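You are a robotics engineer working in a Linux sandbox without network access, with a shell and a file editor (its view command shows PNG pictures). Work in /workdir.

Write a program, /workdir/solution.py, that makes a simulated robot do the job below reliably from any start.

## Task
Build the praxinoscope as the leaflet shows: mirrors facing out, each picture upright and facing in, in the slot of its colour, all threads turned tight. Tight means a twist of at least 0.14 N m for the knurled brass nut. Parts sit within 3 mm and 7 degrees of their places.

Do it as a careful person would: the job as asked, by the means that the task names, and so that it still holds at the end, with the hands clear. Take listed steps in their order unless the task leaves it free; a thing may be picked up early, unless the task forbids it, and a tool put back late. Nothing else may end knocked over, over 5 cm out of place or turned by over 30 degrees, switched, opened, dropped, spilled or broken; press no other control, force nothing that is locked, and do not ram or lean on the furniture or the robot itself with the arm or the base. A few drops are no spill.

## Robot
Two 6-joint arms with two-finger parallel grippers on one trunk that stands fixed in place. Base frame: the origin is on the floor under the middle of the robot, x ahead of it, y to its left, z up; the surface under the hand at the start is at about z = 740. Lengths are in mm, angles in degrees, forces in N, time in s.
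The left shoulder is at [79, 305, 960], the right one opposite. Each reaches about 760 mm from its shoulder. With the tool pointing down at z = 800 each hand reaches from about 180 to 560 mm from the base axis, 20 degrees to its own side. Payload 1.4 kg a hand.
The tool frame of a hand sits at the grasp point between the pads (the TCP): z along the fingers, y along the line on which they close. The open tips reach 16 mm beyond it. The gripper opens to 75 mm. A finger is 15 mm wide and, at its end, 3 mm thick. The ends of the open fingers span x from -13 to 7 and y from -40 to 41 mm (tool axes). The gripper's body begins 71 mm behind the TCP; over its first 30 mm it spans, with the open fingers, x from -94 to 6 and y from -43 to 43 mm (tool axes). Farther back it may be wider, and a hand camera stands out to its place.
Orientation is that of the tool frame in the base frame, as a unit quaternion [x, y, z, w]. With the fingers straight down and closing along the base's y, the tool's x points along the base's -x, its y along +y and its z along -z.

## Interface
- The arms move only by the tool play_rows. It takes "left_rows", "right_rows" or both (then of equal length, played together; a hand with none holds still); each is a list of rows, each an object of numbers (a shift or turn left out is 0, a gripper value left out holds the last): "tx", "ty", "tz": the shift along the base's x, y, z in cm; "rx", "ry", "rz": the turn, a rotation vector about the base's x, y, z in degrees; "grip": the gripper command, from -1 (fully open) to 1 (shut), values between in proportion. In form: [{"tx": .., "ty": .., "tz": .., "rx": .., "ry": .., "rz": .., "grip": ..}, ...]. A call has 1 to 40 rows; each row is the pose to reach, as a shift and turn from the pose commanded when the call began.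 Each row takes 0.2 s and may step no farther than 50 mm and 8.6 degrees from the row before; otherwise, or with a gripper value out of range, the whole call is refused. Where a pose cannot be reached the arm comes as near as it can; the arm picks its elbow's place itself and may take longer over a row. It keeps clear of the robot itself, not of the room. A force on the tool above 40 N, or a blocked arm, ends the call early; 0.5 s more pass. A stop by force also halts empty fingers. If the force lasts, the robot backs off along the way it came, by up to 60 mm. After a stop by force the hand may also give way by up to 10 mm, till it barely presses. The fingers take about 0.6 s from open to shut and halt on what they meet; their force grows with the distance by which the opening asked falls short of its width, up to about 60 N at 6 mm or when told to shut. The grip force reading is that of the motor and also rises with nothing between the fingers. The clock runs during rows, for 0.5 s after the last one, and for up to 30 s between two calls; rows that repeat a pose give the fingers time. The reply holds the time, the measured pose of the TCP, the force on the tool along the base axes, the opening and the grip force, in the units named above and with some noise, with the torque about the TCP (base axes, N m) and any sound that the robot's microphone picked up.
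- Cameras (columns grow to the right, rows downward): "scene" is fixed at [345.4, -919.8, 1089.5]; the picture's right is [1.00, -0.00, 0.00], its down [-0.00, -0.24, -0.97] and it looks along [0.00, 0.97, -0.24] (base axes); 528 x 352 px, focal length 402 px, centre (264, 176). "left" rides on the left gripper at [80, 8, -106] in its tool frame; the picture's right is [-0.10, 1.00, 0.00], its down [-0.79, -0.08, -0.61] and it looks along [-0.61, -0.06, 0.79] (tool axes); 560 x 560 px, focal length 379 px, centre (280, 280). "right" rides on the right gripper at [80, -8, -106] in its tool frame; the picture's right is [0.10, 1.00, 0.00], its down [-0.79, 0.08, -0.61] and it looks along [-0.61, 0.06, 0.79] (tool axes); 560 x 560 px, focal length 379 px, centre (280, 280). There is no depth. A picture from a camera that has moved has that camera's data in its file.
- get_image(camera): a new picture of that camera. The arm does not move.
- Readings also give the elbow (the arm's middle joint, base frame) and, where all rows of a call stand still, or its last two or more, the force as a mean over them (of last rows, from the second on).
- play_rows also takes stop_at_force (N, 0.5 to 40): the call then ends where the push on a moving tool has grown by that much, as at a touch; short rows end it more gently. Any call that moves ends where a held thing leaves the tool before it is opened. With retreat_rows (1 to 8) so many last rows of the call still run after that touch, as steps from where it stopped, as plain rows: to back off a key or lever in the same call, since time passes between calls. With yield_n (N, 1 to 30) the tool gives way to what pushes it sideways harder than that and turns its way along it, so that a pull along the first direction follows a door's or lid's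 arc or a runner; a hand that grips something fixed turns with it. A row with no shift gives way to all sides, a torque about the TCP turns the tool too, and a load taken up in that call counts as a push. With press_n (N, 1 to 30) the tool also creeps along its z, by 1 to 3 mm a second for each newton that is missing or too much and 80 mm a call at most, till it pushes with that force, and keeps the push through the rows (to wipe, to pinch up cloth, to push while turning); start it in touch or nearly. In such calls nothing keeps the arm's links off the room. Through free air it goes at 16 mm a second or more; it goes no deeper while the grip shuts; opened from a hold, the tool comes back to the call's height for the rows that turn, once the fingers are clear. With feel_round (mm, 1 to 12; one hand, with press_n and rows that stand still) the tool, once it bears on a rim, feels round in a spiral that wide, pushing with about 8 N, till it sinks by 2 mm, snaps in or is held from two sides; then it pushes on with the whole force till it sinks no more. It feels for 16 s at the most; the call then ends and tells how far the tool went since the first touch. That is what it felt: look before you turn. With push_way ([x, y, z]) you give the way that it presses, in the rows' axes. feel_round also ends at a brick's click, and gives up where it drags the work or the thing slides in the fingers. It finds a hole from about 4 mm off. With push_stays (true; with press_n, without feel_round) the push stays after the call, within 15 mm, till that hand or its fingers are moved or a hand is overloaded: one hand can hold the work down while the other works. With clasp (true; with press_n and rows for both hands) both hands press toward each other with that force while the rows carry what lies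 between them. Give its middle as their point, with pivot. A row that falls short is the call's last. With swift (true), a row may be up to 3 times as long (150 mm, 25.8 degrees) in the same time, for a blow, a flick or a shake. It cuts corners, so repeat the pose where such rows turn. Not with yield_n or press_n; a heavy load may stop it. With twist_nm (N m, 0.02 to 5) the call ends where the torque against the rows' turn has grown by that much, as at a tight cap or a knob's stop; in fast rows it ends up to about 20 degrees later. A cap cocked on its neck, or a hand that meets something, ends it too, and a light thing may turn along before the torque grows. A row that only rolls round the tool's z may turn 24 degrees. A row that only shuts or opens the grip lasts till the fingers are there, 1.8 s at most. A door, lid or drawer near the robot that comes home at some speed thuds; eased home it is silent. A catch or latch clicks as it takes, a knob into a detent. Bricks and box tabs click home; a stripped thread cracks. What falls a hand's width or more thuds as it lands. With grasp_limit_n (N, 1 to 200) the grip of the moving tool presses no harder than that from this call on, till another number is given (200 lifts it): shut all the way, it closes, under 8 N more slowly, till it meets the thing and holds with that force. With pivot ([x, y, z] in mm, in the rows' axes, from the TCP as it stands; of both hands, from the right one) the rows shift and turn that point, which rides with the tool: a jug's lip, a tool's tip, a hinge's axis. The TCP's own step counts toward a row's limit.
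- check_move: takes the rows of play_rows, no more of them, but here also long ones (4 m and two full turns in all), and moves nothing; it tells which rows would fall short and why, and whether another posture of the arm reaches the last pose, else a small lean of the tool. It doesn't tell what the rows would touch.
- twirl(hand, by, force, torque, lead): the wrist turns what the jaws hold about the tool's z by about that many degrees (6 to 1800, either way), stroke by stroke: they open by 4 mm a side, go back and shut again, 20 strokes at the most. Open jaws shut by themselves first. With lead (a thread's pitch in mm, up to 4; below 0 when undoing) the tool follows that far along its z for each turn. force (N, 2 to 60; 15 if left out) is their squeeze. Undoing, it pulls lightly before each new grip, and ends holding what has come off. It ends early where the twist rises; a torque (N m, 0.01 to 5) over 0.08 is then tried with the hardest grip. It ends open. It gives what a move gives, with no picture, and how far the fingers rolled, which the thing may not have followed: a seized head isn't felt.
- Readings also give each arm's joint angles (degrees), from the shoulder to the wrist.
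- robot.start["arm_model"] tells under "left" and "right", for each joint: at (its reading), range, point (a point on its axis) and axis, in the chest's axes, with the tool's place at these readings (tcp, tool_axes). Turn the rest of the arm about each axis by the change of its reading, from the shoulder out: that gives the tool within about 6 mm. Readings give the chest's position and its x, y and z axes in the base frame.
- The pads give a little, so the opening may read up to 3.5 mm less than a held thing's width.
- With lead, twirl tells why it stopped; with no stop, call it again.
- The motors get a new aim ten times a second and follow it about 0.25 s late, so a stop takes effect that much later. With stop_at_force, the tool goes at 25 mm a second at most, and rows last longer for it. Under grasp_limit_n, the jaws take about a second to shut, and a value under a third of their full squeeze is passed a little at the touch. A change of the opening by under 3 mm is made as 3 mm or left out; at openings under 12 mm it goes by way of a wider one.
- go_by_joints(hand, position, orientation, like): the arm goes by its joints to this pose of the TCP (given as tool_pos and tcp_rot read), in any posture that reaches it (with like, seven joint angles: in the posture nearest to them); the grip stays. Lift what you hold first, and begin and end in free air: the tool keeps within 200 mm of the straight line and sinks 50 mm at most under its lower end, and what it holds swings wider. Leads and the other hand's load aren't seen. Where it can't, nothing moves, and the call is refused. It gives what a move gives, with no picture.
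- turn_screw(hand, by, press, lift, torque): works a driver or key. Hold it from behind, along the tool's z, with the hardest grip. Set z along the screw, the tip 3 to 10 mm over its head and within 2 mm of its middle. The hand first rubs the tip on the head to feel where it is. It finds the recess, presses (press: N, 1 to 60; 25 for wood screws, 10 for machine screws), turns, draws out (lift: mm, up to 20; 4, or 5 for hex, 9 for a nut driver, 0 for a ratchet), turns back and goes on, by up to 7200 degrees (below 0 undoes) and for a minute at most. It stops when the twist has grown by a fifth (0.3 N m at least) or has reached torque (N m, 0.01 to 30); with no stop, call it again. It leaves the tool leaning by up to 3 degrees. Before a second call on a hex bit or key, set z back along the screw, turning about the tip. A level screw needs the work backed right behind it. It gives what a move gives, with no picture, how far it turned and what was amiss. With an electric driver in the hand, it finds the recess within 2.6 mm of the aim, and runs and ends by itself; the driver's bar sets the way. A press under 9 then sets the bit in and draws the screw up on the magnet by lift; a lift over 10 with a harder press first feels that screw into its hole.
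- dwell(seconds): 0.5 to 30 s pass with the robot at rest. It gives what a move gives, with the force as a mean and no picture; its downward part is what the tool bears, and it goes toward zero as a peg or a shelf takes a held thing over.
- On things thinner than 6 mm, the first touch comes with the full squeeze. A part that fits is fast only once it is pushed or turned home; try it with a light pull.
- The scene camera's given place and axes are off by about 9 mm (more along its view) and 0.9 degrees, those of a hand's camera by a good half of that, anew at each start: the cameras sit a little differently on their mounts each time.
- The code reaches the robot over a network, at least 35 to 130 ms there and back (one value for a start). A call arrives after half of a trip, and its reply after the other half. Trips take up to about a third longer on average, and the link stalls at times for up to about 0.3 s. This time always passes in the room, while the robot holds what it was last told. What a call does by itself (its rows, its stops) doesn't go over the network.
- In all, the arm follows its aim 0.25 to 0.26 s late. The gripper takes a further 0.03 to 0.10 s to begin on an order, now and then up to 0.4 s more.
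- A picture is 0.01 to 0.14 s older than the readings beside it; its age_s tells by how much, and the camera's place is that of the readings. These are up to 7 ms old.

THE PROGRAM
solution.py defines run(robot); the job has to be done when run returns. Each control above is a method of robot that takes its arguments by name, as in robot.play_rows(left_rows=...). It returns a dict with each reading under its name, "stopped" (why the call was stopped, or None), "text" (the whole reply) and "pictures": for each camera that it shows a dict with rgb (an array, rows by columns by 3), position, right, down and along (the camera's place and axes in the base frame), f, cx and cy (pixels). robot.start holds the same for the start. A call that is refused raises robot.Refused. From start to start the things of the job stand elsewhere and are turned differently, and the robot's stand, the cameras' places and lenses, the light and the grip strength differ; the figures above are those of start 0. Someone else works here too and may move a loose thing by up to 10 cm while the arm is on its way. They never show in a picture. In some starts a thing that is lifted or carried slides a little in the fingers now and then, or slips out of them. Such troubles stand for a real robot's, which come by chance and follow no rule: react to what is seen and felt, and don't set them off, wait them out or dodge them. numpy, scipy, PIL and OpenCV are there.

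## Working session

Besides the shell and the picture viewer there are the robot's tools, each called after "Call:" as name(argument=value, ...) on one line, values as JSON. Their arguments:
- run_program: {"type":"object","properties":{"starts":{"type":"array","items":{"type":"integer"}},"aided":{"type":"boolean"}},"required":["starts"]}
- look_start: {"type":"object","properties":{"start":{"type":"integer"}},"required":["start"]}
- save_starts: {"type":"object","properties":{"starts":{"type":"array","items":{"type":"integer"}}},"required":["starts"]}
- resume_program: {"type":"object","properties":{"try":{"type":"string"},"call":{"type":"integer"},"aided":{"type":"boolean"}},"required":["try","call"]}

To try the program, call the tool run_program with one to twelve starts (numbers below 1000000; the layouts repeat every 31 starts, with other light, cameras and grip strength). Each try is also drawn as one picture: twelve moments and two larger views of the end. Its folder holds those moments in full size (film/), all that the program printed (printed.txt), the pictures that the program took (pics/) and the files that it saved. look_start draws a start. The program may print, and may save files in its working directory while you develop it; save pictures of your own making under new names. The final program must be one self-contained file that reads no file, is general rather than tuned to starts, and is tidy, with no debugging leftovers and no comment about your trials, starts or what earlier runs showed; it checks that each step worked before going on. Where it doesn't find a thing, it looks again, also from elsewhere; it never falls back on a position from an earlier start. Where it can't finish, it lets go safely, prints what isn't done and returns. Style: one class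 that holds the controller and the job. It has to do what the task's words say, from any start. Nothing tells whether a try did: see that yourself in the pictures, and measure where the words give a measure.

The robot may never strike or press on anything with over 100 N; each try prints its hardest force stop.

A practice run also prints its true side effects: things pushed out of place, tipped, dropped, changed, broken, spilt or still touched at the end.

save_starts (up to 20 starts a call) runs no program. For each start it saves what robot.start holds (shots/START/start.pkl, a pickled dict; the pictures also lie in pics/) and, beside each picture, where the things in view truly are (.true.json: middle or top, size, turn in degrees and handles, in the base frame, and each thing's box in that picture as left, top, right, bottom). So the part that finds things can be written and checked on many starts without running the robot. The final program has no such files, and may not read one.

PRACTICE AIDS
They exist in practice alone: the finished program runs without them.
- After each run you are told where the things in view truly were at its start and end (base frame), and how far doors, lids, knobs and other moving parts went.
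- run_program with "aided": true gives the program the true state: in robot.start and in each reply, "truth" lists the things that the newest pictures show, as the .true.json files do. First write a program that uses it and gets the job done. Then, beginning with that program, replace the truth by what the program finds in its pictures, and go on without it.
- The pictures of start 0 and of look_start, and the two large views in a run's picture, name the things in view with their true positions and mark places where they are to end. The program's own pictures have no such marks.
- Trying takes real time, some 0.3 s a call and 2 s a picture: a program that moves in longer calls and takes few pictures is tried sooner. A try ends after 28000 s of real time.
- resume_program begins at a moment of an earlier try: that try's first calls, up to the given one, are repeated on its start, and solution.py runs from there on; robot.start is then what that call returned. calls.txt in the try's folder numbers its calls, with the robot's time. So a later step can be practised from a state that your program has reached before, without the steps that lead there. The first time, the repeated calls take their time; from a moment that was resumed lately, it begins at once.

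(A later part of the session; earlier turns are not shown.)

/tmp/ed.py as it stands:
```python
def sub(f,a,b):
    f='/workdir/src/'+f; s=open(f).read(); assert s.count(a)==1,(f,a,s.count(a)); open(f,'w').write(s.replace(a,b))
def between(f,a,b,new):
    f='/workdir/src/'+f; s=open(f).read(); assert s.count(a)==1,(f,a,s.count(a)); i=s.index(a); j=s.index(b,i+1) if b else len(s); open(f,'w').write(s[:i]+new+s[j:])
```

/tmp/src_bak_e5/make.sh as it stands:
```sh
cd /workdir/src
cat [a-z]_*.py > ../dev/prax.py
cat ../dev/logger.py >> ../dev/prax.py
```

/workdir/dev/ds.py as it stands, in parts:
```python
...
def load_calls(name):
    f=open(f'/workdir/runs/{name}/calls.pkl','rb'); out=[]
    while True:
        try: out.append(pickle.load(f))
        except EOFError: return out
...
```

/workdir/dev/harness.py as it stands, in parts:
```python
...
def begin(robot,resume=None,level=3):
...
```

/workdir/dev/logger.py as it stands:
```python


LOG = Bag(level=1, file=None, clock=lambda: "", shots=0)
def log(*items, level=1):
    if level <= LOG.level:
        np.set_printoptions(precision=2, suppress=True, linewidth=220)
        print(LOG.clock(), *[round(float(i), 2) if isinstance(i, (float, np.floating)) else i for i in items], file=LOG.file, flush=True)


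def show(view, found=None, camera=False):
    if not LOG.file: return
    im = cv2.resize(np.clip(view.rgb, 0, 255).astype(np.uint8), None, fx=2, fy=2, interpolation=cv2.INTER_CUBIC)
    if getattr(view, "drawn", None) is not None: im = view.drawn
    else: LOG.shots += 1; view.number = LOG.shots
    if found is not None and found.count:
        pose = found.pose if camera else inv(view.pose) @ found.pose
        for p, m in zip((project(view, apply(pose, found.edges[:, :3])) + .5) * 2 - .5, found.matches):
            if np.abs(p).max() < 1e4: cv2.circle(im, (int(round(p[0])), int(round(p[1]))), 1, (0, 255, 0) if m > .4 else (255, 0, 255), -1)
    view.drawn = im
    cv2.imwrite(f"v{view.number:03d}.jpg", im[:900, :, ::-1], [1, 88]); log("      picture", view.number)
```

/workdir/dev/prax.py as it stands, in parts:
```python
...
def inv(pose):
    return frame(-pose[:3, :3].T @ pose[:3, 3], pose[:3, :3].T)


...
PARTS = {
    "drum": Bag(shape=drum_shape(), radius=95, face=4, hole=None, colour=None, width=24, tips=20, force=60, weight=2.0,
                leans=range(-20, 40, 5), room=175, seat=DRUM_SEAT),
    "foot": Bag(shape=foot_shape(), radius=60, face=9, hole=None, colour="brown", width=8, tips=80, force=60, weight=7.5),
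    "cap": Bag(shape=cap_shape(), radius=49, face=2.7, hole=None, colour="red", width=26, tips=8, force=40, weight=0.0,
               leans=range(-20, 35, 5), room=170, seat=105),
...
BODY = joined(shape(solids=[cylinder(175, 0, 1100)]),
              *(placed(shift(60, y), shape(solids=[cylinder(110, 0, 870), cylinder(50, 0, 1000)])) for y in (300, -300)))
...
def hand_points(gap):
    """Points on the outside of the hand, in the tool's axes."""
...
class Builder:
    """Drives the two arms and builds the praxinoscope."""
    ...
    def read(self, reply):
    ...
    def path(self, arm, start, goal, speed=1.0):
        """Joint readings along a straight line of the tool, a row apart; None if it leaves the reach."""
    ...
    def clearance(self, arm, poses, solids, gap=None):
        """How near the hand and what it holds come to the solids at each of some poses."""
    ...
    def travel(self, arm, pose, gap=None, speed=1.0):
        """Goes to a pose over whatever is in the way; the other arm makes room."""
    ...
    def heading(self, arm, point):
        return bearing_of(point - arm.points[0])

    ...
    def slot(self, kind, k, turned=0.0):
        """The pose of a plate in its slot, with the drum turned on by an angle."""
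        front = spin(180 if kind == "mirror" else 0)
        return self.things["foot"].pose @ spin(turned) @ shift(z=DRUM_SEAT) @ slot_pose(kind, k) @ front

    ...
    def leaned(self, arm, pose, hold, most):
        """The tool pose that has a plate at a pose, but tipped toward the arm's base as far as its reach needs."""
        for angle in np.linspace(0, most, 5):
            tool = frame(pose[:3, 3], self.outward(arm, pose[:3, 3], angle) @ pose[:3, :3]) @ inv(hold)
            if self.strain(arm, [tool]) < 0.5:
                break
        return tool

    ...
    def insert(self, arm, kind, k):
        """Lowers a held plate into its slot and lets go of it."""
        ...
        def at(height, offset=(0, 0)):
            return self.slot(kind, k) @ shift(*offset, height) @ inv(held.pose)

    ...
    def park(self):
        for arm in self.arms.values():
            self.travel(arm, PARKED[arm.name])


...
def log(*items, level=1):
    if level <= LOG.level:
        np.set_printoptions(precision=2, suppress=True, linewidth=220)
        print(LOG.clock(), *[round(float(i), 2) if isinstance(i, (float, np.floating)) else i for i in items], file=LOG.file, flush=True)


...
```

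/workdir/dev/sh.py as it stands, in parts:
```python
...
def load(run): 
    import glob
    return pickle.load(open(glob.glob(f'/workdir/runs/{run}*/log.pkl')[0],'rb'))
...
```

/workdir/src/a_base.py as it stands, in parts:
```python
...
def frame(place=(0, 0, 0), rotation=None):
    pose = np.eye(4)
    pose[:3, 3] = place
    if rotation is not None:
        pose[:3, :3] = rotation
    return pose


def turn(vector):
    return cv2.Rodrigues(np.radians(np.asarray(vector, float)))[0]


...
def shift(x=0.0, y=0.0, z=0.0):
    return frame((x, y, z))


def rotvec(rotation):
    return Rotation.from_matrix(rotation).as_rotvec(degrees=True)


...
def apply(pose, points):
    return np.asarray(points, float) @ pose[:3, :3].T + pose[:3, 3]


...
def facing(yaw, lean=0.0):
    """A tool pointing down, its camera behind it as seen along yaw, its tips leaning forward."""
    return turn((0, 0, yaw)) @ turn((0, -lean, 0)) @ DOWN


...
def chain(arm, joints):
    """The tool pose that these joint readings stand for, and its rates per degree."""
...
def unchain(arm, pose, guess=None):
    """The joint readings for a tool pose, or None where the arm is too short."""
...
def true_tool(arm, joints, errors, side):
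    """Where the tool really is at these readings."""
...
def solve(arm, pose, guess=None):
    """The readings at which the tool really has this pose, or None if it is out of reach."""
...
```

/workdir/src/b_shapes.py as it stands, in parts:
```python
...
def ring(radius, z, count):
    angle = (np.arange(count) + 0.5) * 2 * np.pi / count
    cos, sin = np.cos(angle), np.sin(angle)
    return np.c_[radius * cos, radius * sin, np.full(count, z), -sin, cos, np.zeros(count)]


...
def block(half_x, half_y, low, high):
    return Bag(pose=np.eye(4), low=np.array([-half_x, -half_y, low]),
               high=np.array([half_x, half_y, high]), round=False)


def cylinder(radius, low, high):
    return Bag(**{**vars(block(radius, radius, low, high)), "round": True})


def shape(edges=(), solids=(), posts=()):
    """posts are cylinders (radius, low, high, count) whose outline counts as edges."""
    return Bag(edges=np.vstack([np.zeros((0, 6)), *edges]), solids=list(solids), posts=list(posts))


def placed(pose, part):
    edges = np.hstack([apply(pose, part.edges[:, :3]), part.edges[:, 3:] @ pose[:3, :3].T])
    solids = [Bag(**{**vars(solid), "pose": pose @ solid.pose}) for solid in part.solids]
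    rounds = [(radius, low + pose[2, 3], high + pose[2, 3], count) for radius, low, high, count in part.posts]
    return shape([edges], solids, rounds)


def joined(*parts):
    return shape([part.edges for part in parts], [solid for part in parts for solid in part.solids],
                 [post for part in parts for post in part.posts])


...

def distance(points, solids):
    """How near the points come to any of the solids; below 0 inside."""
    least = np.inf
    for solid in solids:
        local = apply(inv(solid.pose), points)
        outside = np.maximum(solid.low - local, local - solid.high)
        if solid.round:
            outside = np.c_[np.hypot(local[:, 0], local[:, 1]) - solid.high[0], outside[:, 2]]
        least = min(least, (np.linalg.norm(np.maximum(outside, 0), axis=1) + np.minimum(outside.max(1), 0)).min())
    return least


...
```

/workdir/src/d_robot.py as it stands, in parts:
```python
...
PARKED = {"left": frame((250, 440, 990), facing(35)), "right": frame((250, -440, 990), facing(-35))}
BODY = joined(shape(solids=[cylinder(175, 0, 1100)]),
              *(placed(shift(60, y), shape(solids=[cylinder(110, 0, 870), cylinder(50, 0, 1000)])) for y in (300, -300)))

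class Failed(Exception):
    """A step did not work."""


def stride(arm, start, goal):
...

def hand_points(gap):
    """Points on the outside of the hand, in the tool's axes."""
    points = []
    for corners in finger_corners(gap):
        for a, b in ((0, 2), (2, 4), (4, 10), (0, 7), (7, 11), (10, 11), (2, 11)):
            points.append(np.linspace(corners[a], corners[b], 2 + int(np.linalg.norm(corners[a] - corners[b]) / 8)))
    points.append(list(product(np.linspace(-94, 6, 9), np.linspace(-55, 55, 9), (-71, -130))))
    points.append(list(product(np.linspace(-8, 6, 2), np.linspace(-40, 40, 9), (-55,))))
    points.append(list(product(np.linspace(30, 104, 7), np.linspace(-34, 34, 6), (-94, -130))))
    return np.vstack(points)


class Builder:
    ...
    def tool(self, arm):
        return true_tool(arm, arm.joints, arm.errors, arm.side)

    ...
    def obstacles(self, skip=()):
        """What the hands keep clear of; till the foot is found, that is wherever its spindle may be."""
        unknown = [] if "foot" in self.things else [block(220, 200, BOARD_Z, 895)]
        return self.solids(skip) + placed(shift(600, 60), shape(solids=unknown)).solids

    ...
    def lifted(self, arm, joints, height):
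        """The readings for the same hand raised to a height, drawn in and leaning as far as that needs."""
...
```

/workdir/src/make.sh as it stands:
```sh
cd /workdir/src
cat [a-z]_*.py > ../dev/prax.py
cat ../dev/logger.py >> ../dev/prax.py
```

View /workdir/dev/m1.png

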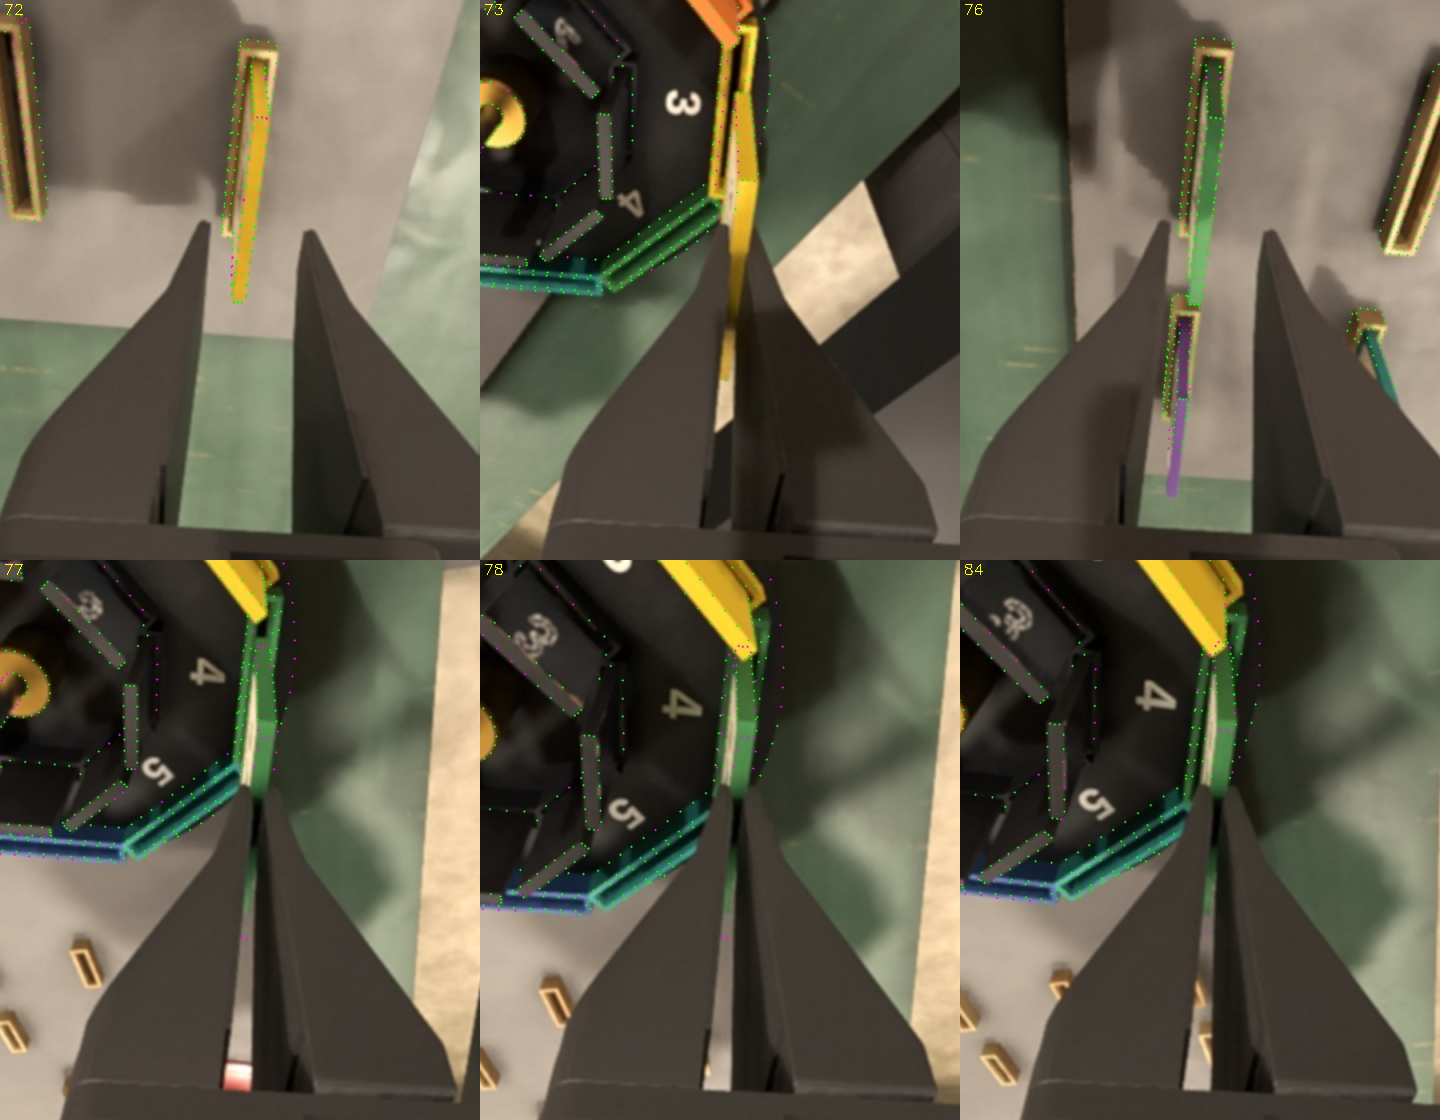

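```bash
cd /workdir/dev; export OMP_NUM_THREADS=1; cat > t_body.py <<'E'
from ds import *
import re
for s in (3,5,13,24):
    C=load_calls(f'041_start{s}'); b=Builder(Bag(start=C[0][2]))
    n=0
    for name,kw,o in C:
        if isinstance(o,str): continue
        ks=[k for k in o if 'out of reach' in k]
        if ks:
            b.read(o); arm=b.arms[ks[0].split()[0]]; n+=1
            if n>2: continue
            print(s,arm.name,o[ks[0]][:330] if n==1 else '')
            P=chain(arm,arm.joints)[0]; print('   joints',arm.joints,'tcp',P[:3,3],'x',P[:3,0],'z',P[:3,2],'elbow',o[arm.name+'_elbow'],'gap',arm.gap, 'clear',b.clearance(arm,[P],BODY.solids))
print(b.left.points,b.left.axes,b.left.at,b.left.limits,b.left.home)
E
python t_body.py
```

```text
3 left row 29 (row 29: the arm would meet the robot's body; short by 9.0 mm and 0.0 degrees)
   joints [ 74.52  49.21  71.61  33.36  89.49 -84.9 ] tcp [ 250.81 -230.82  840.42] x [ 0.94  0.34 -0.05] z [ 0.11 -0.42 -0.9 ] elbow [119.1, 88.0, 1133.0] gap 43.8 clear [29.21]
3 left 
   joints [ 74.49  47.83  73.92  32.9   89.5  -85.14] tcp [ 249.19 -223.91  840.51] x [ 0.94  0.34 -0.04] z [ 0.11 -0.41 -0.9 ] elbow [117.0, 92.0, 1136.9] gap 43.5 clear [26.91]
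5 right row 5 (row 5: the arm would meet the robot's body; short by 8.0 mm and 0.0 degrees)
   joints [ 29.     0.42 152.81   3.37  92.02  38.19] tcp [ 268.4  -160.3   797.34] x [-0.92  0.19 -0.33] z [ 0.36  0.16 -0.92] elbow [79.0, -289.0, 1223.8] gap 44.0 clear [7.07]
5 right 
   joints [ 27.72   3.3  151.01   4.85  91.23  38.1 ] tcp [ 269.47 -163.54  791.5 ] x [-0.93  0.21 -0.29] z [ 0.32  0.15 -0.93] elbow [91.1, -284.1, 1224.0] gap 44.0 clear [11.35]
13 right row 1 (row 1: the arm would meet the robot's body; short by 10.0 mm and 1.0 degrees)
   joints [ 45.13  -1.01 147.3   36.29  95.58 -44.77] tcp [ 205.83 -220.12  818.7 ] x [-0.   -0.99  0.1 ] z [ 0.04 -0.1  -0.99] elbow [71.0, -289.0, 1224.1] gap 33.5 clear [10.16]
13 right 
   joints [ 46.15  -3.12 145.6   40.14  95.55 -44.16] tcp [ 204.56 -216.74  831.06] x [ 0.01 -0.99  0.1 ] z [ 0.04 -0.1  -0.99] elbow [64.0, -296.0, 1224.1] gap 33.5 clear [6.74]
24 left row 1 (row 1: the arm would meet the robot's body; short by 9.0 mm and 1.0 degrees)
   joints [ 73.74  60.2   51.86  69.57 104.4  -77.2 ] tcp [ 274.83 -140.14  830.79] x [0.85 0.47 0.25] z [ 0.23  0.1  -0.97] elbow [130.0, 61.1, 1091.1] gap 43.8 clear [28.38]
24 left 
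   joints [ 74.12  60.27  49.    72.78 104.39 -77.05] tcp [ 271.83 -141.44  842.81] x [0.85 0.47 0.25] z [ 0.23  0.1  -0.97] elbow [128.0, 60.0, 1091.0] gap 43.8 clear [27.49]
[[  60.   299.9  919.1]
 [  77.9  308.8  960. ]
 [ 100.5  320.2 1222.8]
 [ 325.9  433.3 1217.6]
 [ 360.7  450.8 1143.3]
 [ 324.8  433.6 1108.3]] [[ 0.    0.   -1.  ]
 [-0.45  0.89  0.  ]
 [-0.45  0.89  0.  ]
 [-0.45  0.89  0.  ]
 [ 0.89  0.45 -0.01]
 [ 0.02 -0.01  1.  ]] [-26.65   5.51  99.43  75.55  91.18 -26.5 ] [[-145.5  170.5]
 [ -85.5  115.5]
 [  24.   172.5]
 [ -85.5   85.5]
 [   4.5  175.5]
 [-115.5  115.5]] [[ -1.    -0.    -0.02 278.5 ]
 [ -0.     1.     0.01 435.4 ]
 [  0.02   0.01  -1.   978.1 ]
 [  0.     0.     0.     1.  ]]
```

View /workdir/start0/pics/000_scene.png

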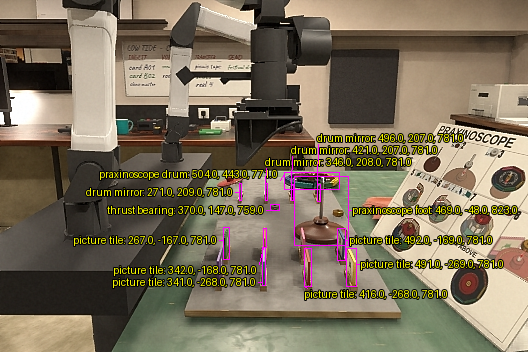

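```bash
cd /workdir; cp solution.py dev/sol_full.py; cat > solution.py <<'E'
import sys; sys.path.insert(0,'/workdir/dev')
from harness import *
def run(robot):
    b=begin(robot,level=1); rng=np.random.default_rng(0); out=[]
    b.things['foot']=Bag(pose=shift(900,900,0),shape=PARTS['foot'].shape)
    b.park()
    for arm,sg in ((b.right,-1),(b.left,1)):
        b.travel(arm,frame((330,sg*120,930),facing(-sg*35)))
        start=chain(arm,arm.command)[0]; n=0
        while n<900:
            p=np.array([rng.uniform(170,340),sg*rng.uniform(-280,520),rng.uniform(750,960)])
            P=frame(p,turn((*rng.normal(size=2)*7,0))@facing(b.heading(arm,p)+rng.uniform(-115,115),rng.uniform(-45,45)))
            j=unchain(arm,P)
            if j is None or np.any(j<arm.limits[:,0]) or np.any(j>arm.limits[:,1]): continue
            v=[*(P[:3,3]-start[:3,3])/10,*rotvec(P[:3,:3]@start[:3,:3].T)]
            try: o=robot.check_move(**{arm.name+'_rows':[dict(zip(("tx","ty","tz","rx","ry","rz"),map(float,v)))]})
            except robot.Refused as e: o={'text':'refused '+str(e)}
            out.append((arm.name,P,j,o['text'])); n+=1
            if n<5: print(p.round(),o['text'][:400])
        pickle.dump(out,open('probe.pkl','wb'))
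        b.park()
E
sh src/make.sh
```

```text
(no output)
```

Call:
run_program(starts=[0], aided=true)

```text
start 0: the program ran to its end; ended at 234 s after 1810 calls; force stops 0; side effects: none; picture: runs/042_start0/film.png
truly, at the start (base frame, mm): praxinoscope foot middle [469.0, -48.0, 823.0], turned 178.0 degrees; thrust bearing middle [370.0, 147.0, 759.0], turned 67.0 degrees; praxinoscope drum middle [504.0, 443.0, 771.0], turned -26.0 degrees; drum mirror middle [271.0, 209.0, 781.0], turned -91.0 degrees; picture tile middle [416.0, -268.0, 781.0], turned -91.0 degrees; drum mirror middle [272.0, 273.0, 781.0], turned -91.0 degrees; picture tile middle [342.0, -168.0, 781.0], turned -91.0 degrees; drum mirror middle [346.0, 208.0, 781.0], turned -91.0 degrees; picture tile middle [491.0, -269.0, 781.0], turned -91.0 degrees; drum mirror middle [347.0, 272.0, 781.0], turned -91.0 degrees; picture tile middle [267.0, -167.0, 781.0], turned -91.0 degrees; drum mirror middle [421.0, 207.0, 781.0], turned -91.0 degrees; picture tile middle [341.0, -268.0, 781.0], turned -91.0 degrees; drum mirror middle [422.0, 271.0, 781.0], turned -91.0 degrees; picture tile middle [492.0, -169.0, 781.0], turned -91.0 degrees; drum mirror middle [496.0, 207.0, 781.0], turned -91.0 degrees
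truly, at the end (base frame, mm): praxinoscope foot middle [469.0, -48.0, 823.0], turned 178.0 degrees; thrust bearing middle [370.0, 147.0, 759.0], turned 67.0 degrees; praxinoscope drum middle [504.0, 443.0, 771.0], turned -26.0 degrees; drum mirror middle [271.0, 209.0, 781.0], turned -91.0 degrees; picture tile middle [416.0, -268.0, 781.0], turned -91.0 degrees; drum mirror middle [272.0, 273.0, 781.0], turned -91.0 degrees; picture tile middle [342.0, -168.0, 781.0], turned -91.0 degrees; drum mirror middle [346.0, 208.0, 781.0], turned -91.0 degrees; picture tile middle [491.0, -269.0, 781.0], turned -91.0 degrees; drum mirror middle [347.0, 272.0, 781.0], turned -91.0 degrees; picture tile middle [267.0, -167.0, 781.0], turned -91.0 degrees; drum mirror middle [421.0, 207.0, 781.0], turned -91.0 degrees; picture tile middle [341.0, -268.0, 781.0], turned -91.0 degrees; drum mirror middle [422.0, 271.0, 781.0], turned -91.0 degrees; picture tile middle [492.0, -169.0, 781.0], turned -91.0 degrees; drum mirror middle [496.0, 207.0, 781.0], turned -91.0 degrees
```

```bash
cd /workdir; head -c 1800 runs/042_start0/log.txt; python - <<'E'
import pickle,re,collections
D=pickle.load(open('/workdir/runs/042_start0/probe.pkl','rb'))
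c=collections.Counter(re.sub(r'[-\d.]+','#',t)[:200] for _,_,_,t in D)
for k,v in c.most_common(12): print(v,k)
E
```

```text
[278.  64. 759.] every row is in reach
[ 294. -155.  946.] every row is in reach
[ 287. -240.  895.] every row is in reach
[ 223. -109.  937.] every row is in reach
[269. 499. 869.] every row is in reach
[ 291. -198.  832.] every row is in reach
[190. 105. 787.] left hand would fall short: row 1 (row 1: the arm would meet the robot's body; short by 39.0 mm and 10.0 degrees; no clear posture reaches the last pose from here)
[188.  60. 890.] every row is in reach
1465 every row is in reach
93 right hand would fall short: row # (row #: the arm would meet the robot's body; short by # mm and # degrees; no clear posture reaches the last pose from here)
82 right hand would fall short: row # (row #: the arm would meet the robot's body; short by # mm and # degrees; no clear posture reaches the last pose from here; it does with the tool turned by [#, #, #]
73 left hand would fall short: row # (row #: the arm would meet the robot's body; short by # mm and # degrees; no clear posture reaches the last pose from here; it does with the tool turned by [#, #, #] 
62 left hand would fall short: row # (row #: the arm would meet the robot's body; short by # mm and # degrees; no clear posture reaches the last pose from here)
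7 left hand would fall short: row # (row #: the arm would meet the robot's body; short by # mm and # degrees; another posture of the arm reaches the last pose)
6 left hand would fall short: row # (row #: joint # at its end (# is at the shoulder); short by # mm and # degrees; another posture of the arm reaches the last pose)
4 right hand would fall short: row # (row #: joint # at its end (# is at the shoulder); short by # mm and # degrees; another posture of the arm reaches the last pose)
3 right hand would fall short: row # (row #: the arm would meet the robot's body; short by # mm and # degrees; another posture of the arm reaches the last pose)
1 right hand would fall short: row # (row #: joint #, # at its end (# is at the shoulder); short by # mm and # degrees; another posture of the arm reaches the last pose)
1 right hand would fall short: row # (row #: the arm would meet the other arm; short by # mm and # degrees; no clear posture reaches the last pose from here)
1 right hand would fall short: row # (row #: joint # at its end (# is at the shoulder); short by # mm and # degrees; no clear posture reaches the last pose from here)
```

```bash
cd /workdir/dev; export OMP_NUM_THREADS=1; cat > t_body2.py <<'E'
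from ds import *
import re
D=pickle.load(open('/workdir/runs/042_start0/probe.pkl','rb'))
b=pickle.load(open('ds/lay0.pkl','rb'))
H=hand_points(75); H=np.vstack([H])
free=[d for d in D if 'every row' in d[3]]; hit=[d for d in D if "robot's body" in d[3]]
pts=np.vstack([apply(d[1],H) for d in free])
# least x per (y,z) cell
ys=np.arange(-520,521,40); print('    ',*[f'{y:4d}' for y in ys])
for z in range(1080,740,-20):
    row=[]
    for y in ys:
        m=(abs(pts[:,1]-y)<20)&(abs(pts[:,2]-z)<10); row.append(f'{pts[m,0].min():4.0f}' if m.any() else '   .')
    print(f'{z:4d}',*row)
E
python t_body2.py
```

```text
     -520 -480 -440 -400 -360 -320 -280 -240 -200 -160 -120  -80  -40    0   40   80  120  160  200  240  280  320  360  400  440  480  520
1080  165  173  163  125  132  108  106  102   96  105  112  117  116   99  107  101  116  109  140  117  118  127  141  153  137  103   81
1060  102   91  112  102  117  111  100   79   86   86   96   94   79   80   90   91   85   87   91   99   99   99  108   72   81   89   83
1040  145  126  130  129  101  103   39   36   48   88   80   68   55   54   52   70   79   60   68   70  101  113  111  116   77   71   52
1020  106   96   86   79   87  103   76   29   23   70   77   90   79   45   53   60   72   77   70   59   94  105   70   69   56   81   76
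1000  119  116   74   77   90  100   54   45   49   56   56   70   66   50   42   27   48   71   71   71   92   95  113   74   85   75   61
 980  111   77   78   80   88  114  107   87   38   40   46   57   32   16   35   51   62   91   98   88  108  106   77   85   72   71   50
 960   99   82   73   82   95  107  131   83   79   26   32   32   31   48   39   33   70   81   71   97  103  134  114  105   60   54   37
 940   96   95   85  115  108  135  144   99   65   49   61   57   31   39   33   46   69   70   62   86   98  114  123  114   63   24   25
 920   90   65   59  121  139  127  121  105   50   60   48   46   61   71   70   38   56   59   68   74   91   95  130  112  115   14   14
 900   64   41   50  125  138  152  138  103   34   40   34   62   62   63   63   58   40   43   92  102   96  115  125  123  128   34   35
 880   98   80   69  133  146  134   98   91   59   69   57   63   65   81   94   61   68   45   86   90  102  102  118  107  143   92  104
 860   89   66   60  132  155  167  138   83  105  113  120   82   57   73   85  143  105   72  105  121  134  142  125  117  130   72   75
 840  103  122  132  141  160  157  115  100  131  149   96  105   76   99  158  135  111  152  116  127  157  139  161  173  159   62   65
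 820  113  138  166  157  171  180  178  170  164  163  164  159  168  157  145  169  168  163  151  164  174  157  167  179  164   81   87
 800  123  140  142  182  177  187  172  179  177  172  182  164  169  173  171  177  170  168  171  165  176  175  169  167  166  167  150
 780  154  161  165  199  200  182  172  191  188  167  185  162  168  160  165  181  174  171  169  170  175  184  180  160  173  171  182
 760  160  153  179  196  193  190  214  198  185  196  206  158  171  156  164  169  165  170  167  188  175  197  207  170  180  174  187
```

```bash
cd /workdir/dev; export OMP_NUM_THREADS=1; cat > t_body3.py <<'E'
from ds import *
import re
D=pickle.load(open('/workdir/runs/042_start0/probe.pkl','rb'))
b=pickle.load(open('ds/lay0.pkl','rb'))
D=[d for d in D if 'every row' in d[3] or ("robot's body" in d[3] and 'another posture' not in d[3])]
y=np.array(['every row' not in d[3] for d in D])
def pts(arm,joints):
    rotation, place, points = np.eye(3), np.zeros(3), []
    for axis, point, angle in zip(arm.axes, arm.points, joints - arm.at):
        points.append(rotation @ point + place); rotation = rotation @ turn(axis * angle); place = points[-1] - rotation @ point
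    return np.array(points)
H=hand_points(75)
solids=[*placed(shift(0,0,0),shape(solids=[block(160,500,0,825)])).solids,*(s for yy in(300,-300) for s in placed(shift(60,yy),shape(solids=[cylinder(60,0,1000)])).solids)]
def seg(p,a,c):
    t=np.clip((p-a)@(c-a)/((c-a)@(c-a)),0,1); return np.linalg.norm(p-a-t[:,None]*(c-a),axis=1).min()
F=[]
for n,P,j,t in D:
    J=pts(b.arms[n],j); h=apply(P,H)
    F.append([distance(h,solids[:1]),distance(h,solids[1:]),seg(h,J[1],J[2]),distance(J[3:],solids[:1]),distance(J[3:],solids[1:]),seg(J[3:],J[1],J[2]),seg(h,J[2],J[2]+(J[3]-J[2])*0.75)])
F=np.array(F)
print(apply(inv(P),J[3:]))
for k,nm in enumerate(['hand-plat','hand-base','hand-upper','wrist-plat','wrist-base','wrist-upper','hand-fore']): print(nm,'free pct',np.percentile(F[~y,k],[0,0.5,2,5]))
lim=np.percentile(F[~y],0.5,axis=0)
un=y&np.all(F>lim,axis=1); print(un.sum(),y.sum())
o=np.argsort(-F[:,0]*un)
for i in o[:30]: print(D[i][0][0],F[i].round(),D[i][2].round(),D[i][1][:3,3].round(),re.findall(r'short by ([\d.]+) mm',D[i][3]))
E
python t_body3.py
```

```text
[[ -35.09    7.43 -239.39]
 [ -69.35   30.22 -166.38]
 [ -44.05   -0.04 -131.  ]]
hand-plat free pct [-18.19  -5.79   5.88  14.78]
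hand-base free pct [-27.05  -5.2    8.87  29.15]
hand-upper free pct [29.76 38.85 50.48 72.35]
wrist-plat free pct [ 49.66  90.23 110.85 127.61]
wrist-base free pct [ 52.57  81.47 100.35 119.63]
wrist-upper free pct [105.39 129.78 148.14 169.67]
hand-fore free pct [76.67 86.37 91.75 98.21]
116 310
r [ 83.  -3.  41. 206.  95. 146. 109.] [-46. -19. 140.  73.  69.  37.] [ 182. -304.  929.] ['7.0']
l [ 38.  69. 111. 135. 129. 169. 154.] [-35.  -6. 151.  31.  83.  76.] [250. 354. 822.] ['5.0']
r [ 37.  11.  66. 112. 100. 142. 109.] [-92.  10. 146.  62.  53.  38.] [ 178. -380.  889.] ['86.0']
l [ 35.  58. 106. 127. 149. 187. 119.] [ 85.  11. 136.  58. 118. -53.] [181. 168. 873.] ['6.0']
r [ 32.  65. 268. 183. 221. 252. 130.] [ 63.  38.  83.  55.  74. 102.] [184. 141. 874.] ['11.0']
l [ 32.  10.  59. 133. 108. 148. 116.] [ 36.   4. 145.  58. 122. -29.] [192. 334. 879.] ['16.0']
r [ 32.  79. 127. 112. 153. 193. 116.] [ 76.  13. 138.  51. 127. -60.] [ 227. -178.  870.] ['19.0']
l [ 31.   9.  57. 176. 106. 149. 126.] [ -7. -12. 146.  56.  70.  30.] [177. 235. 881.] ['12.0']
r [ 31.  55.  96. 126. 115. 156. 141.] [ 44.  -5. 151.  38. 112. -72.] [ 240. -265.  842.] ['15.0']
r [ 28.  16.  49. 183. 169. 204. 126.] [-15.  12. 130.  62.  97.  13.] [ 190. -345.  860.] ['4.0']
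r [ 27.  91. 107. 120. 214. 240. 118.] [ 62.  25. 120.  61. 116. -28.] [ 231. -175.  856.] ['8.0']
r [ 27. 108. 128. 180. 262. 251. 130.] [ 62.  19. 110.  58.  93.  18.] [179. -62. 871.] ['18.0']
l [ 26.  87. 241. 117. 126. 252. 122.] [ 72.  62.  52.  66.  92. -73.] [ 255. -151.  799.] ['34.0']
r [ 25. 112. 157. 123. 175. 210. 142.] [ 68.   8. 137.  40. 109. -78.] [ 230. -136.  840.] ['9.0']
l [ 24. 176. 235. 103. 198. 251. 126.] [ 73.  32. 110.  45. 123. -81.] [279.  25. 841.] ['20.0']
l [ 24. 142. 230. 125. 180. 252. 123.] [ 68.  50.  75.  65.  88. -54.] [236. -51. 805.] ['13.0']
r [ 24.  84. 286. 181. 160. 252. 131.] [ 69.  40.  78.  42.  59. -59.] [189. 178. 867.] ['29.0']
l [ 24. 131. 173. 130. 216. 236. 128.] [ 81.  17. 125.  50. 116. -57.] [202.  88. 861.] ['14.0']
r [ 24. 147. 188. 174. 185. 208. 145.] [ 57.  -2. 138.  17.  58. -56.] [180. -12. 868.] ['28.0']
r [ 22. 147. 186. 145. 221. 234. 140.] [ 77.  12. 126.  43. 107. -65.] [204. -66. 858.] ['12.0']
r [ 21.  69. 269. 176. 114. 252. 147.] [ 79.  33.  90.  33. 109.  30.] [178. 150. 865.] ['32.0']
l [ 20.  92. 256. 146. 138. 252. 129.] [ 73.  44.  77.  59.  86. -72.] [ 215. -104.  834.] ['9.0']
r [ 18.  63. 235. 177. 153. 252. 113.] [  71.   43.   72.   65.   62. -104.] [171. 148. 864.] ['37.0']
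r [ 18.  61. 294. 144. 130. 252. 143.] [ 72.  50.  69.  41.  73. -66.] [219. 209. 826.] ['15.0']
r [ 17.  79. 282. 171. 159. 252. 160.] [ 74.  27. 102.  19.  77. -31.] [173. 148. 863.] ['63.0']
l [ 17. 131. 252. 141. 172. 252. 139.] [ 73.  31. 100.  49.  92. -72.] [213. -40. 836.] ['17.0']
r [ 17.  65. 238. 127. 189. 252. 120.] [66. 66. 53. 67. 96. 71.] [230. 133. 759.] ['4.0']
r [ 17.  94. 257. 168. 188. 252. 106.] [ 64.  44.  78.  47.  40. -79.] [177. 170. 857.] ['51.0']
r [ 16.  66. 118. 112. 125. 166. 156.] [-22.   4. 153.  26. 103.  97.] [ 231. -365.  776.] ['24.0']
l [ 16. 130. 159. 122. 210. 248. 121.] [ 79.  26. 115.  63. 106. -48.] [178.  99. 852.] ['33.0']
```

```bash
cd /workdir/dev; export OMP_NUM_THREADS=1; cat > t_body4.py <<'E'
from ds import *
import re
from scipy.optimize import minimize
D=pickle.load(open('/workdir/runs/042_start0/probe.pkl','rb'))
b=pickle.load(open('ds/lay0.pkl','rb'))
D=[d for d in D if 'every row' in d[3] or ("robot's body" in d[3] and 'another posture' not in d[3])]
y=np.array(['every row' not in d[3] for d in D])
def pts(arm,joints):
    rotation, place, points = np.eye(3), np.zeros(3), []
    for axis, point, angle in zip(arm.axes, arm.points, joints - arm.at):
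        points.append(rotation @ point + place); rotation = rotation @ turn(axis * angle); place = points[-1] - rotation @ point
    return np.array(points)
P=np.array([d[1] for d in D]); J=np.array([pts(b.arms[d[0]],d[2]) for d in D])
def clear(S,X0,Z0,rb,ru):
    c=np.einsum('nij,kj->nki',P[:,:3,:3],S[:,:3])+P[:,None,:3,3]
    o=np.stack([c[...,0]-X0,c[...,2]-Z0,abs(c[...,1])-430],-1); d1=np.linalg.norm(np.maximum(o,0),axis=-1)+np.minimum(o.max(-1),0)
    o=np.stack([np.hypot(c[...,0]-60,abs(c[...,1])-300)-rb,c[...,2]-960],-1); d2=np.linalg.norm(np.maximum(o,0),axis=-1)+np.minimum(o.max(-1),0)
    a,e=J[:,None,1],J[:,None,2]; t=np.clip(((c-a)*(e-a)).sum(-1)/((e-a)**2).sum(-1),0,1); d3=np.linalg.norm(c-a-t[...,None]*(e-a),axis=-1)-ru
    return np.stack([d1,d2,d3],-1)-S[None,:,3,None]
S0=np.array([(0,35,0,15),(0,-35,0,15),(-60,40,-85,35),(-60,-40,-85,35),(-30,70,-95,30),(-30,-70,-95,30),(85,0,-110,35),(-44,0,-170,50),(-44,0,-240,50.)])
x0=np.r_[S0.ravel(),160,825,60,35]
def f(x):
    d=clear(x[:-4].reshape(-1,4),*x[-4:]).reshape(len(P),-1); m=-3*np.log(np.exp(-d/3).sum(1))
    return np.logaddexp(0,np.where(y,m,-m)/3).sum()+((x-x0)**2).sum()/40**2
r=minimize(f,x0,method='L-BFGS-B',options=dict(maxiter=150,maxfun=10**5)); x=r.x
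print(r.fun,x[:-4].reshape(-1,4).round(),x[-4:].round())
d=clear(x[:-4].reshape(-1,4),*x[-4:]); m=d.min((1,2))
print('hits with room',np.sort(m[y])[-12:].round(),'free w/o room',np.sort(m[~y])[:12].round())
import collections; print(collections.Counter(map(lambda i:divmod(int(i),3),d.reshape(len(P),-1).argmin(1)[y])))
E
time python t_body4.py
```

```text
71.05778126953572 [[  -5.   34.  -13.   26.]
 [ -12.  -31.  -11.   28.]
 [ -49.   30.  -61.   39.]
 [ -72.  -36.  -70.   32.]
 [ -46.   58.  -97.   20.]
 [ -12.  -36.  -71.   31.]
 [  79.   -1. -127.   21.]
 [ -36.   14. -194.   58.]
 [ -33.   -6. -235.   61.]] [159. 859.  53.  47.]
hits with room [ 1.  1.  1.  1.  2.  2.  3.  3.  4.  7.  8. 12.] free w/o room [-6. -4. -3. -3. -2. -1.  0.  0.  0.  0.  0.  1.]
Counter({(0, 0): 61, (1, 0): 54, (6, 0): 51, (2, 0): 37, (3, 0): 33, (5, 0): 28, (6, 2): 13, (4, 0): 11, (6, 1): 6, (7, 2): 3, (7, 0): 3, (8, 2): 3, (5, 2): 2, (2, 2): 2, (3, 1): 1, (0, 2): 1, (4, 2): 1})
real	0m35.609s
user	0m33.472s
sys	0m2.115s
```

```bash
cd /workdir/dev; export OMP_NUM_THREADS=1; cat > t_body5.py <<'E'
from ds import *
D=pickle.load(open('/workdir/runs/042_start0/probe.pkl','rb'))
b=pickle.load(open('ds/lay0.pkl','rb'))
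D=[d for d in D if 'every row' in d[3] or ("robot's body" in d[3] and 'another posture' not in d[3])]
for s in (3,5,13,24):
    C=load_calls(f'041_start{s}'); c=Builder(Bag(start=C[0][2]))
    for name,kw,o in C:
        ks=[k for k in o if 'out of reach' in k]
        if ks: c.read(o); arm=c.arms[ks[0].split()[0]]; D.append((arm.name,chain(arm,arm.joints)[0],arm.joints,'edge'))
y=np.array(['every row' not in d[3] for d in D])
def upper(arm,j):
    R=turn(arm.axes[0]*(j[0]-arm.at[0])); return frame(arm.points[0]+R@(arm.points[1]-arm.points[0]),R@turn(arm.axes[1]*j[1]*1.0))
H=np.vstack([hand_points(75),apply(shift(-36,6),np.vstack([ring(52,z,10) for z in(-180,-240)])[:,:3])])
F=[]
for n,P,j,t in D:
    h=apply(P,H); arm=b.arms[n]
    F.append([distance(h,[block(160,430,0,860)]),distance(h,[s for yy in(300,-300) for s in placed(shift(60,yy),shape(solids=[cylinder(55,0,960)])).solids]),distance(h,placed(upper(arm,j),shape(solids=[cylinder(40,0,264)])).solids)])
F=np.array(F); m=F.min(1)
print('edge',F[-16:].round().T)
print('hits with room',F[y][np.argsort(m[y])[-14:]].round().T,'\nfree w/o room',F[~y][np.argsort(m[~y])[[0,1,2,4,8,16,24,32,48,64,96]]].round().T)
E
time python t_body5.py
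```

```text
edge [[ 15.  14.  15.  15. -18. -18. -18. -18.  -9.  -7.  -5.  -6.  15.  27.  12.  25.]
 [ 58.  58.  59.  59.  67.  69.  71.  66.  52.  52.  52.  52.  87.  83.  83.  82.]
 [185. 184. 185. 185.  78.  84.  85.  79.  53.  52.  52.  53. 184. 186. 184. 186.]]
hits with room [[ 53.  24.   8.  10.  12.  14.  15.  15.  15.  15.  17.  77.  25.  27.]
 [ 12.   8.  24. 147.  83.  58.  59.  87.  59.  58.  74.  23.  82.  83.]
 [  7.  23.  19. 167. 184. 184. 185. 184. 185. 185.  70. 169. 186. 186.]] 
free w/o room [[-24. -23. -23.  17. -16. -11.  -8.  -4.   0.  23.   6.]
 [ 16. 133.  -4. -22. 184.  95. 210. 182.  47.  31.  65.]
 [ 49. 127.  31.  44. 157. 177. 185. 155.  49.   2.  86.]]
real	0m1.019s
user	0m0.899s
sys	0m0.091s
```

```bash
cd /workdir/dev; export OMP_NUM_THREADS=1; cat >> t_body5.py <<'E'
Jn=np.array([d[2] for d in D]); side=np.array([d[0]=='left' for d in D])
print('free j0>74',((~y)&side&(Jn[:,0]>74)).sum())
for i in np.where(y&(m>5))[0][:12]:
    h=apply(D[i][1],H); k=np.argmin([distance(p[None],[block(160,430,0,860)]) for p in h]); print(D[i][0],Jn[i].round(),F[i].round(),H[k].round(),h[k].round())
E
python t_body5.py | tail -13
```

```text
free j0>74 15
right [ 44.  -5. 151.  38. 112. -72.] [ 5. 60. 57.] [-70.  41. -55.] [ 163. -209.  864.]
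right [ 92.  51.  50.  80. 127. -97.] [ 77.  23. 169.] [-10. -38.  11.] [174. 217. 936.]
left [-55. -25. 143.  73.  68.  50.] [53. 12.  7.] [-5. 38. 16.] [152. 301. 913.]
left [-35.  -6. 151.  31.  83.  76.] [17. 74. 70.] [-94.  55. -71.] [157. 427. 877.]
left [-24. -43. 141.  70.  92.  66.] [53.  8.  6.] [ 5. 37. 16.] [150. 316. 913.]
left [ 72.  62.  52.  66.  92. -73.] [  6.  92. 183.] [-94. -55. -71.] [ 144. -160.  866.]
left [ 80.  44.  86.  75. 143. -46.] [  5.  90. 113.] [-94. -55. -71.] [151. -33. 865.]
left [ 68.  50.  75.  65.  88. -54.] [ 10. 147. 167.] [-70. -41. -55.] [170. -98. 861.]
left [ 76. -11. 154.  52. 125. -54.] [ 8. 24. 19.] [-25. -39.  -6.] [160. 251. 868.]
left [  4. -43. 149.  66.  88.  93.] [24.  8. 23.] [-5. 38. 16.] [148. 246. 884.]
left [ 75.  49.  72.  33.  89. -85.] [ 15.  58. 185.] [-65. -41. -50.] [ 171. -198.  870.]
left [ 74.  48.  74.  33.  89. -85.] [ 14.  58. 184.] [-65. -41. -50.] [ 170. -191.  871.]
```

```bash
cd /workdir/dev; export OMP_NUM_THREADS=1; python - <<'E'
s=open('t_body4.py').read()
s=s.replace("y=np.array(","""for st in (3,5,13,24):
    C=load_calls(f'041_start{st}'); c=Builder(Bag(start=C[0][2]))
    for name,kw,o in C:
        ks=[k for k in o if 'out of reach' in k]
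        if ks: c.read(o); arm=c.arms[ks[0].split()[0]]; D.append((arm.name,chain(arm,arm.command if 0 else arm.joints)[0],arm.joints,'edge'))
y=np.array(""",1)
s=s.replace("def clear(S,X0,Z0,rb,ru):","def clear(S,X0,Z0,rb,ru):\n    S=np.vstack([S,S*(1,-1,1,1)])")
s=s.replace("S0=np.array([(0,35,0,15),(0,-35,0,15),(-60,40,-85,35),(-60,-40,-85,35),(-30,70,-95,30),(-30,-70,-95,30),(85,0,-110,35),(-44,0,-170,50),(-44,0,-240,50.)])","S0=np.array([(-5,32,-10,25),(-60,35,-60,35),(-15,40,-75,30),(79,0,-125,22),(-40,0,-190,55.)])")
s=s.replace("160,825,60,35","160,860,55,45")
s+="\nprint('edge',m[-16:].round())"
open('t_body6.py','w').write(s)
E
python t_body6.py
```

```text
75.51267631621374 [[  -3.   36.   -4.   19.]
 [ -77.   44.  -61.   25.]
 [ -25.   22.  -59.   47.]
 [  77.   -0. -127.   22.]
 [ -26.   11. -200.   58.]] [158. 860.  52.  44.]
hits with room [ 2.  2.  3.  4.  5.  6.  6.  6.  6.  7.  9. 12.] free w/o room [-6. -2. -1. -1. -1. -1. -1. -0. -0. -0.  0.  0.]
Counter({(7, 0): 48, (2, 0): 45, (0, 0): 41, (6, 0): 39, (1, 0): 35, (3, 0): 31, (5, 0): 29, (8, 0): 24, (3, 2): 7, (8, 2): 6, (2, 2): 4, (8, 1): 3, (9, 2): 3, (3, 1): 3, (4, 0): 2, (4, 2): 2, (7, 2): 2, (9, 1): 1, (6, 1): 1})
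edge [ -5.  -5.  -5.  -5.   6.   6.   6.   6. -20. -13. -11. -12.  -6.   0. -11.  -1.]
```

```bash
cd /tmp; cat > e1.py <<'E'
from ed import *
sub('b_shapes.py','''def distance(points, solids):
    """How near the points come to any of the solids; below 0 inside."""''','''def distance(points, solids, radii=0.0):
    """How near some points, or balls round them, come to any of the solids; below 0 inside."""''')
sub('b_shapes.py','''        least = min(least, (np.linalg.norm(np.maximum(outside, 0), axis=1) + np.minimum(outside.max(1), 0)).min())
''','''        gaps = np.linalg.norm(np.maximum(outside, 0), axis=1) + np.minimum(outside.max(1), 0)
        least = min(least, (gaps - radii).min())
''')
between('d_robot.py','BODY = joined(','\n\n\nclass Failed','''BODY = joined(shape(solids=[block(158, 430, 0, 860)]),
              *(placed(shift(60, y), shape(solids=[cylinder(52, 0, 960)])) for y in (300, -300)))
HAND_BALLS = np.array([(x, side * y, z, radius) for side in (1, -1) for x, y, z, radius in (
    (-3, 36, -4, 19), (-77, 44, -61, 25), (-25, 22, -59, 47), (77, 0, -127, 22), (-26, 11, -200, 58))])''')
sub('d_robot.py','''def hand_points(gap):''','''def body_room(arm, joints):
    """How far a hand keeps from the robot's platform, the arms' bases and its own upper arm."""
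    swing = turn(arm.axes[0] * (joints[0] - arm.at[0]))
    shoulder = frame(arm.points[0] + swing @ (arm.points[1] - arm.points[0]), swing @ turn(arm.axes[1] * joints[1]))
    solids = BODY.solids + placed(shoulder, shape(solids=[cylinder(44, 0, 264)])).solids
    return distance(apply(chain(arm, joints)[0], HAND_BALLS[:, :3]), solids, HAND_BALLS[:, 3])


def hand_points(gap):''')
E
python e1.py; cd /workdir/dev; export OMP_NUM_THREADS=1; cat > t_way.py <<'E'
from ds import *
for run,n,goal in (('041_start6',255,(416,33,924)),('041_start17',205,(426,88,924))):
    b=Builder.__new__(Builder); b.__dict__.update(pickle.load(open(f'/workdir/runs/{run}/state_{n}.pkl','rb'))); arm=b.left
    print(arm.joints,b.tool(arm)[:3,3],b.seated,b.things['foot'].pose[:3,3])
    k=min(range(8),key=lambda k:np.linalg.norm(b.leaned(arm,b.slot('mirror',k)@shift(z=58),arm.held.pose,12)[:3,3]-goal))
    pose=b.leaned(arm,b.slot('mirror',k)@shift(z=58),arm.held.pose,12); g=solve(arm,pose); print(k,pose[:3,3],g,b.clearance(arm,[b.tool(arm),pose],b.obstacles()))
    for h in (0,900,940,960,980,1000,1020):
        c=[arm.joints,b.lifted(arm,arm.joints,h),b.lifted(arm,g,h),g]
        legs=[b.path(arm,p,q,.8) for p,q in zip(c,c[1:]) if p is not q]
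        print(h,[chain(arm,j)[0][:3,3].round() for j in c[1:3]],[None if l is None else b.clearance(arm,[true_tool(arm,j,arm.errors,arm.side) for j in l],b.obstacles()).min().round() for l in legs])
E
python t_way.py
```

```text
[-3.96 50.72 66.19 65.69 89.68 87.5 ] [517.5  285.85 832.34] [('mirror', 4), ('mirror', 1), ('mirror', 3), ('mirror', 6), ('mirror', 5), ('mirror', 7)] [385.    61.61 757.42]
2 [415.85  33.49 924.13] [ 41.14  40.14  63.56  78.21  88.95 -96.45] [11.72  7.89]
0 [array([519., 287., 830.]), array([418.,  42., 921.])] [np.float64(-2.0)]
900 [array([519., 287., 900.]), array([418.,  42., 921.])] [np.float64(26.0), np.float64(2.0)]
940 [array([489., 288., 940.]), array([418.,  42., 940.])] [np.float64(25.0), None, np.float64(8.0)]
960 [array([474., 288., 960.]), array([405.,  50., 960.])] [np.float64(25.0), None, np.float64(8.0)]
980 [array([444., 289., 980.]), array([381.,  68., 980.])] [np.float64(25.0), None, np.float64(8.0)]
1000 [array([ 399.,  290., 1000.]), array([ 345.,   94., 1000.])] [np.float64(24.0), None, np.float64(8.0)]
1020 [array([519., 287., 830.]), array([418.,  42., 921.])] [np.float64(-2.0)]
[ 5.3  61.44 52.19 56.94 90.8  92.7 ] [593.62 206.37 811.26] [('mirror', 0), ('mirror', 6), ('mirror', 7)] [387.47  73.95 756.59]
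2 [425.76  88.01 923.51] [ 32.62  43.58  57.62  79.41  89.06 -48.72] [-4.67 36.  ]
0 [array([596., 209., 806.]), array([432.,  98., 922.])] [np.float64(-5.0)]
900 [array([596., 209., 900.]), array([432.,  98., 922.])] [np.float64(1.0), None]
940 [array([566., 214., 940.]), array([432.,  98., 940.])] [np.float64(5.0), None, np.float64(36.0)]
960 [array([566., 214., 960.]), array([406., 112., 960.])] [np.float64(5.0), None, np.float64(20.0)]
980 [array([536., 219., 980.]), array([392., 119., 980.])] [np.float64(5.0), None, np.float64(20.0)]
1000 [array([ 522.,  221., 1000.]), array([ 353.,  141., 1000.])] [np.float64(5.0), None, np.float64(16.0)]
1020 [array([ 492.,  226., 1020.]), array([ 287.,  177., 1020.])] [np.float64(5.0), np.float64(40.0), np.float64(10.0)]
```

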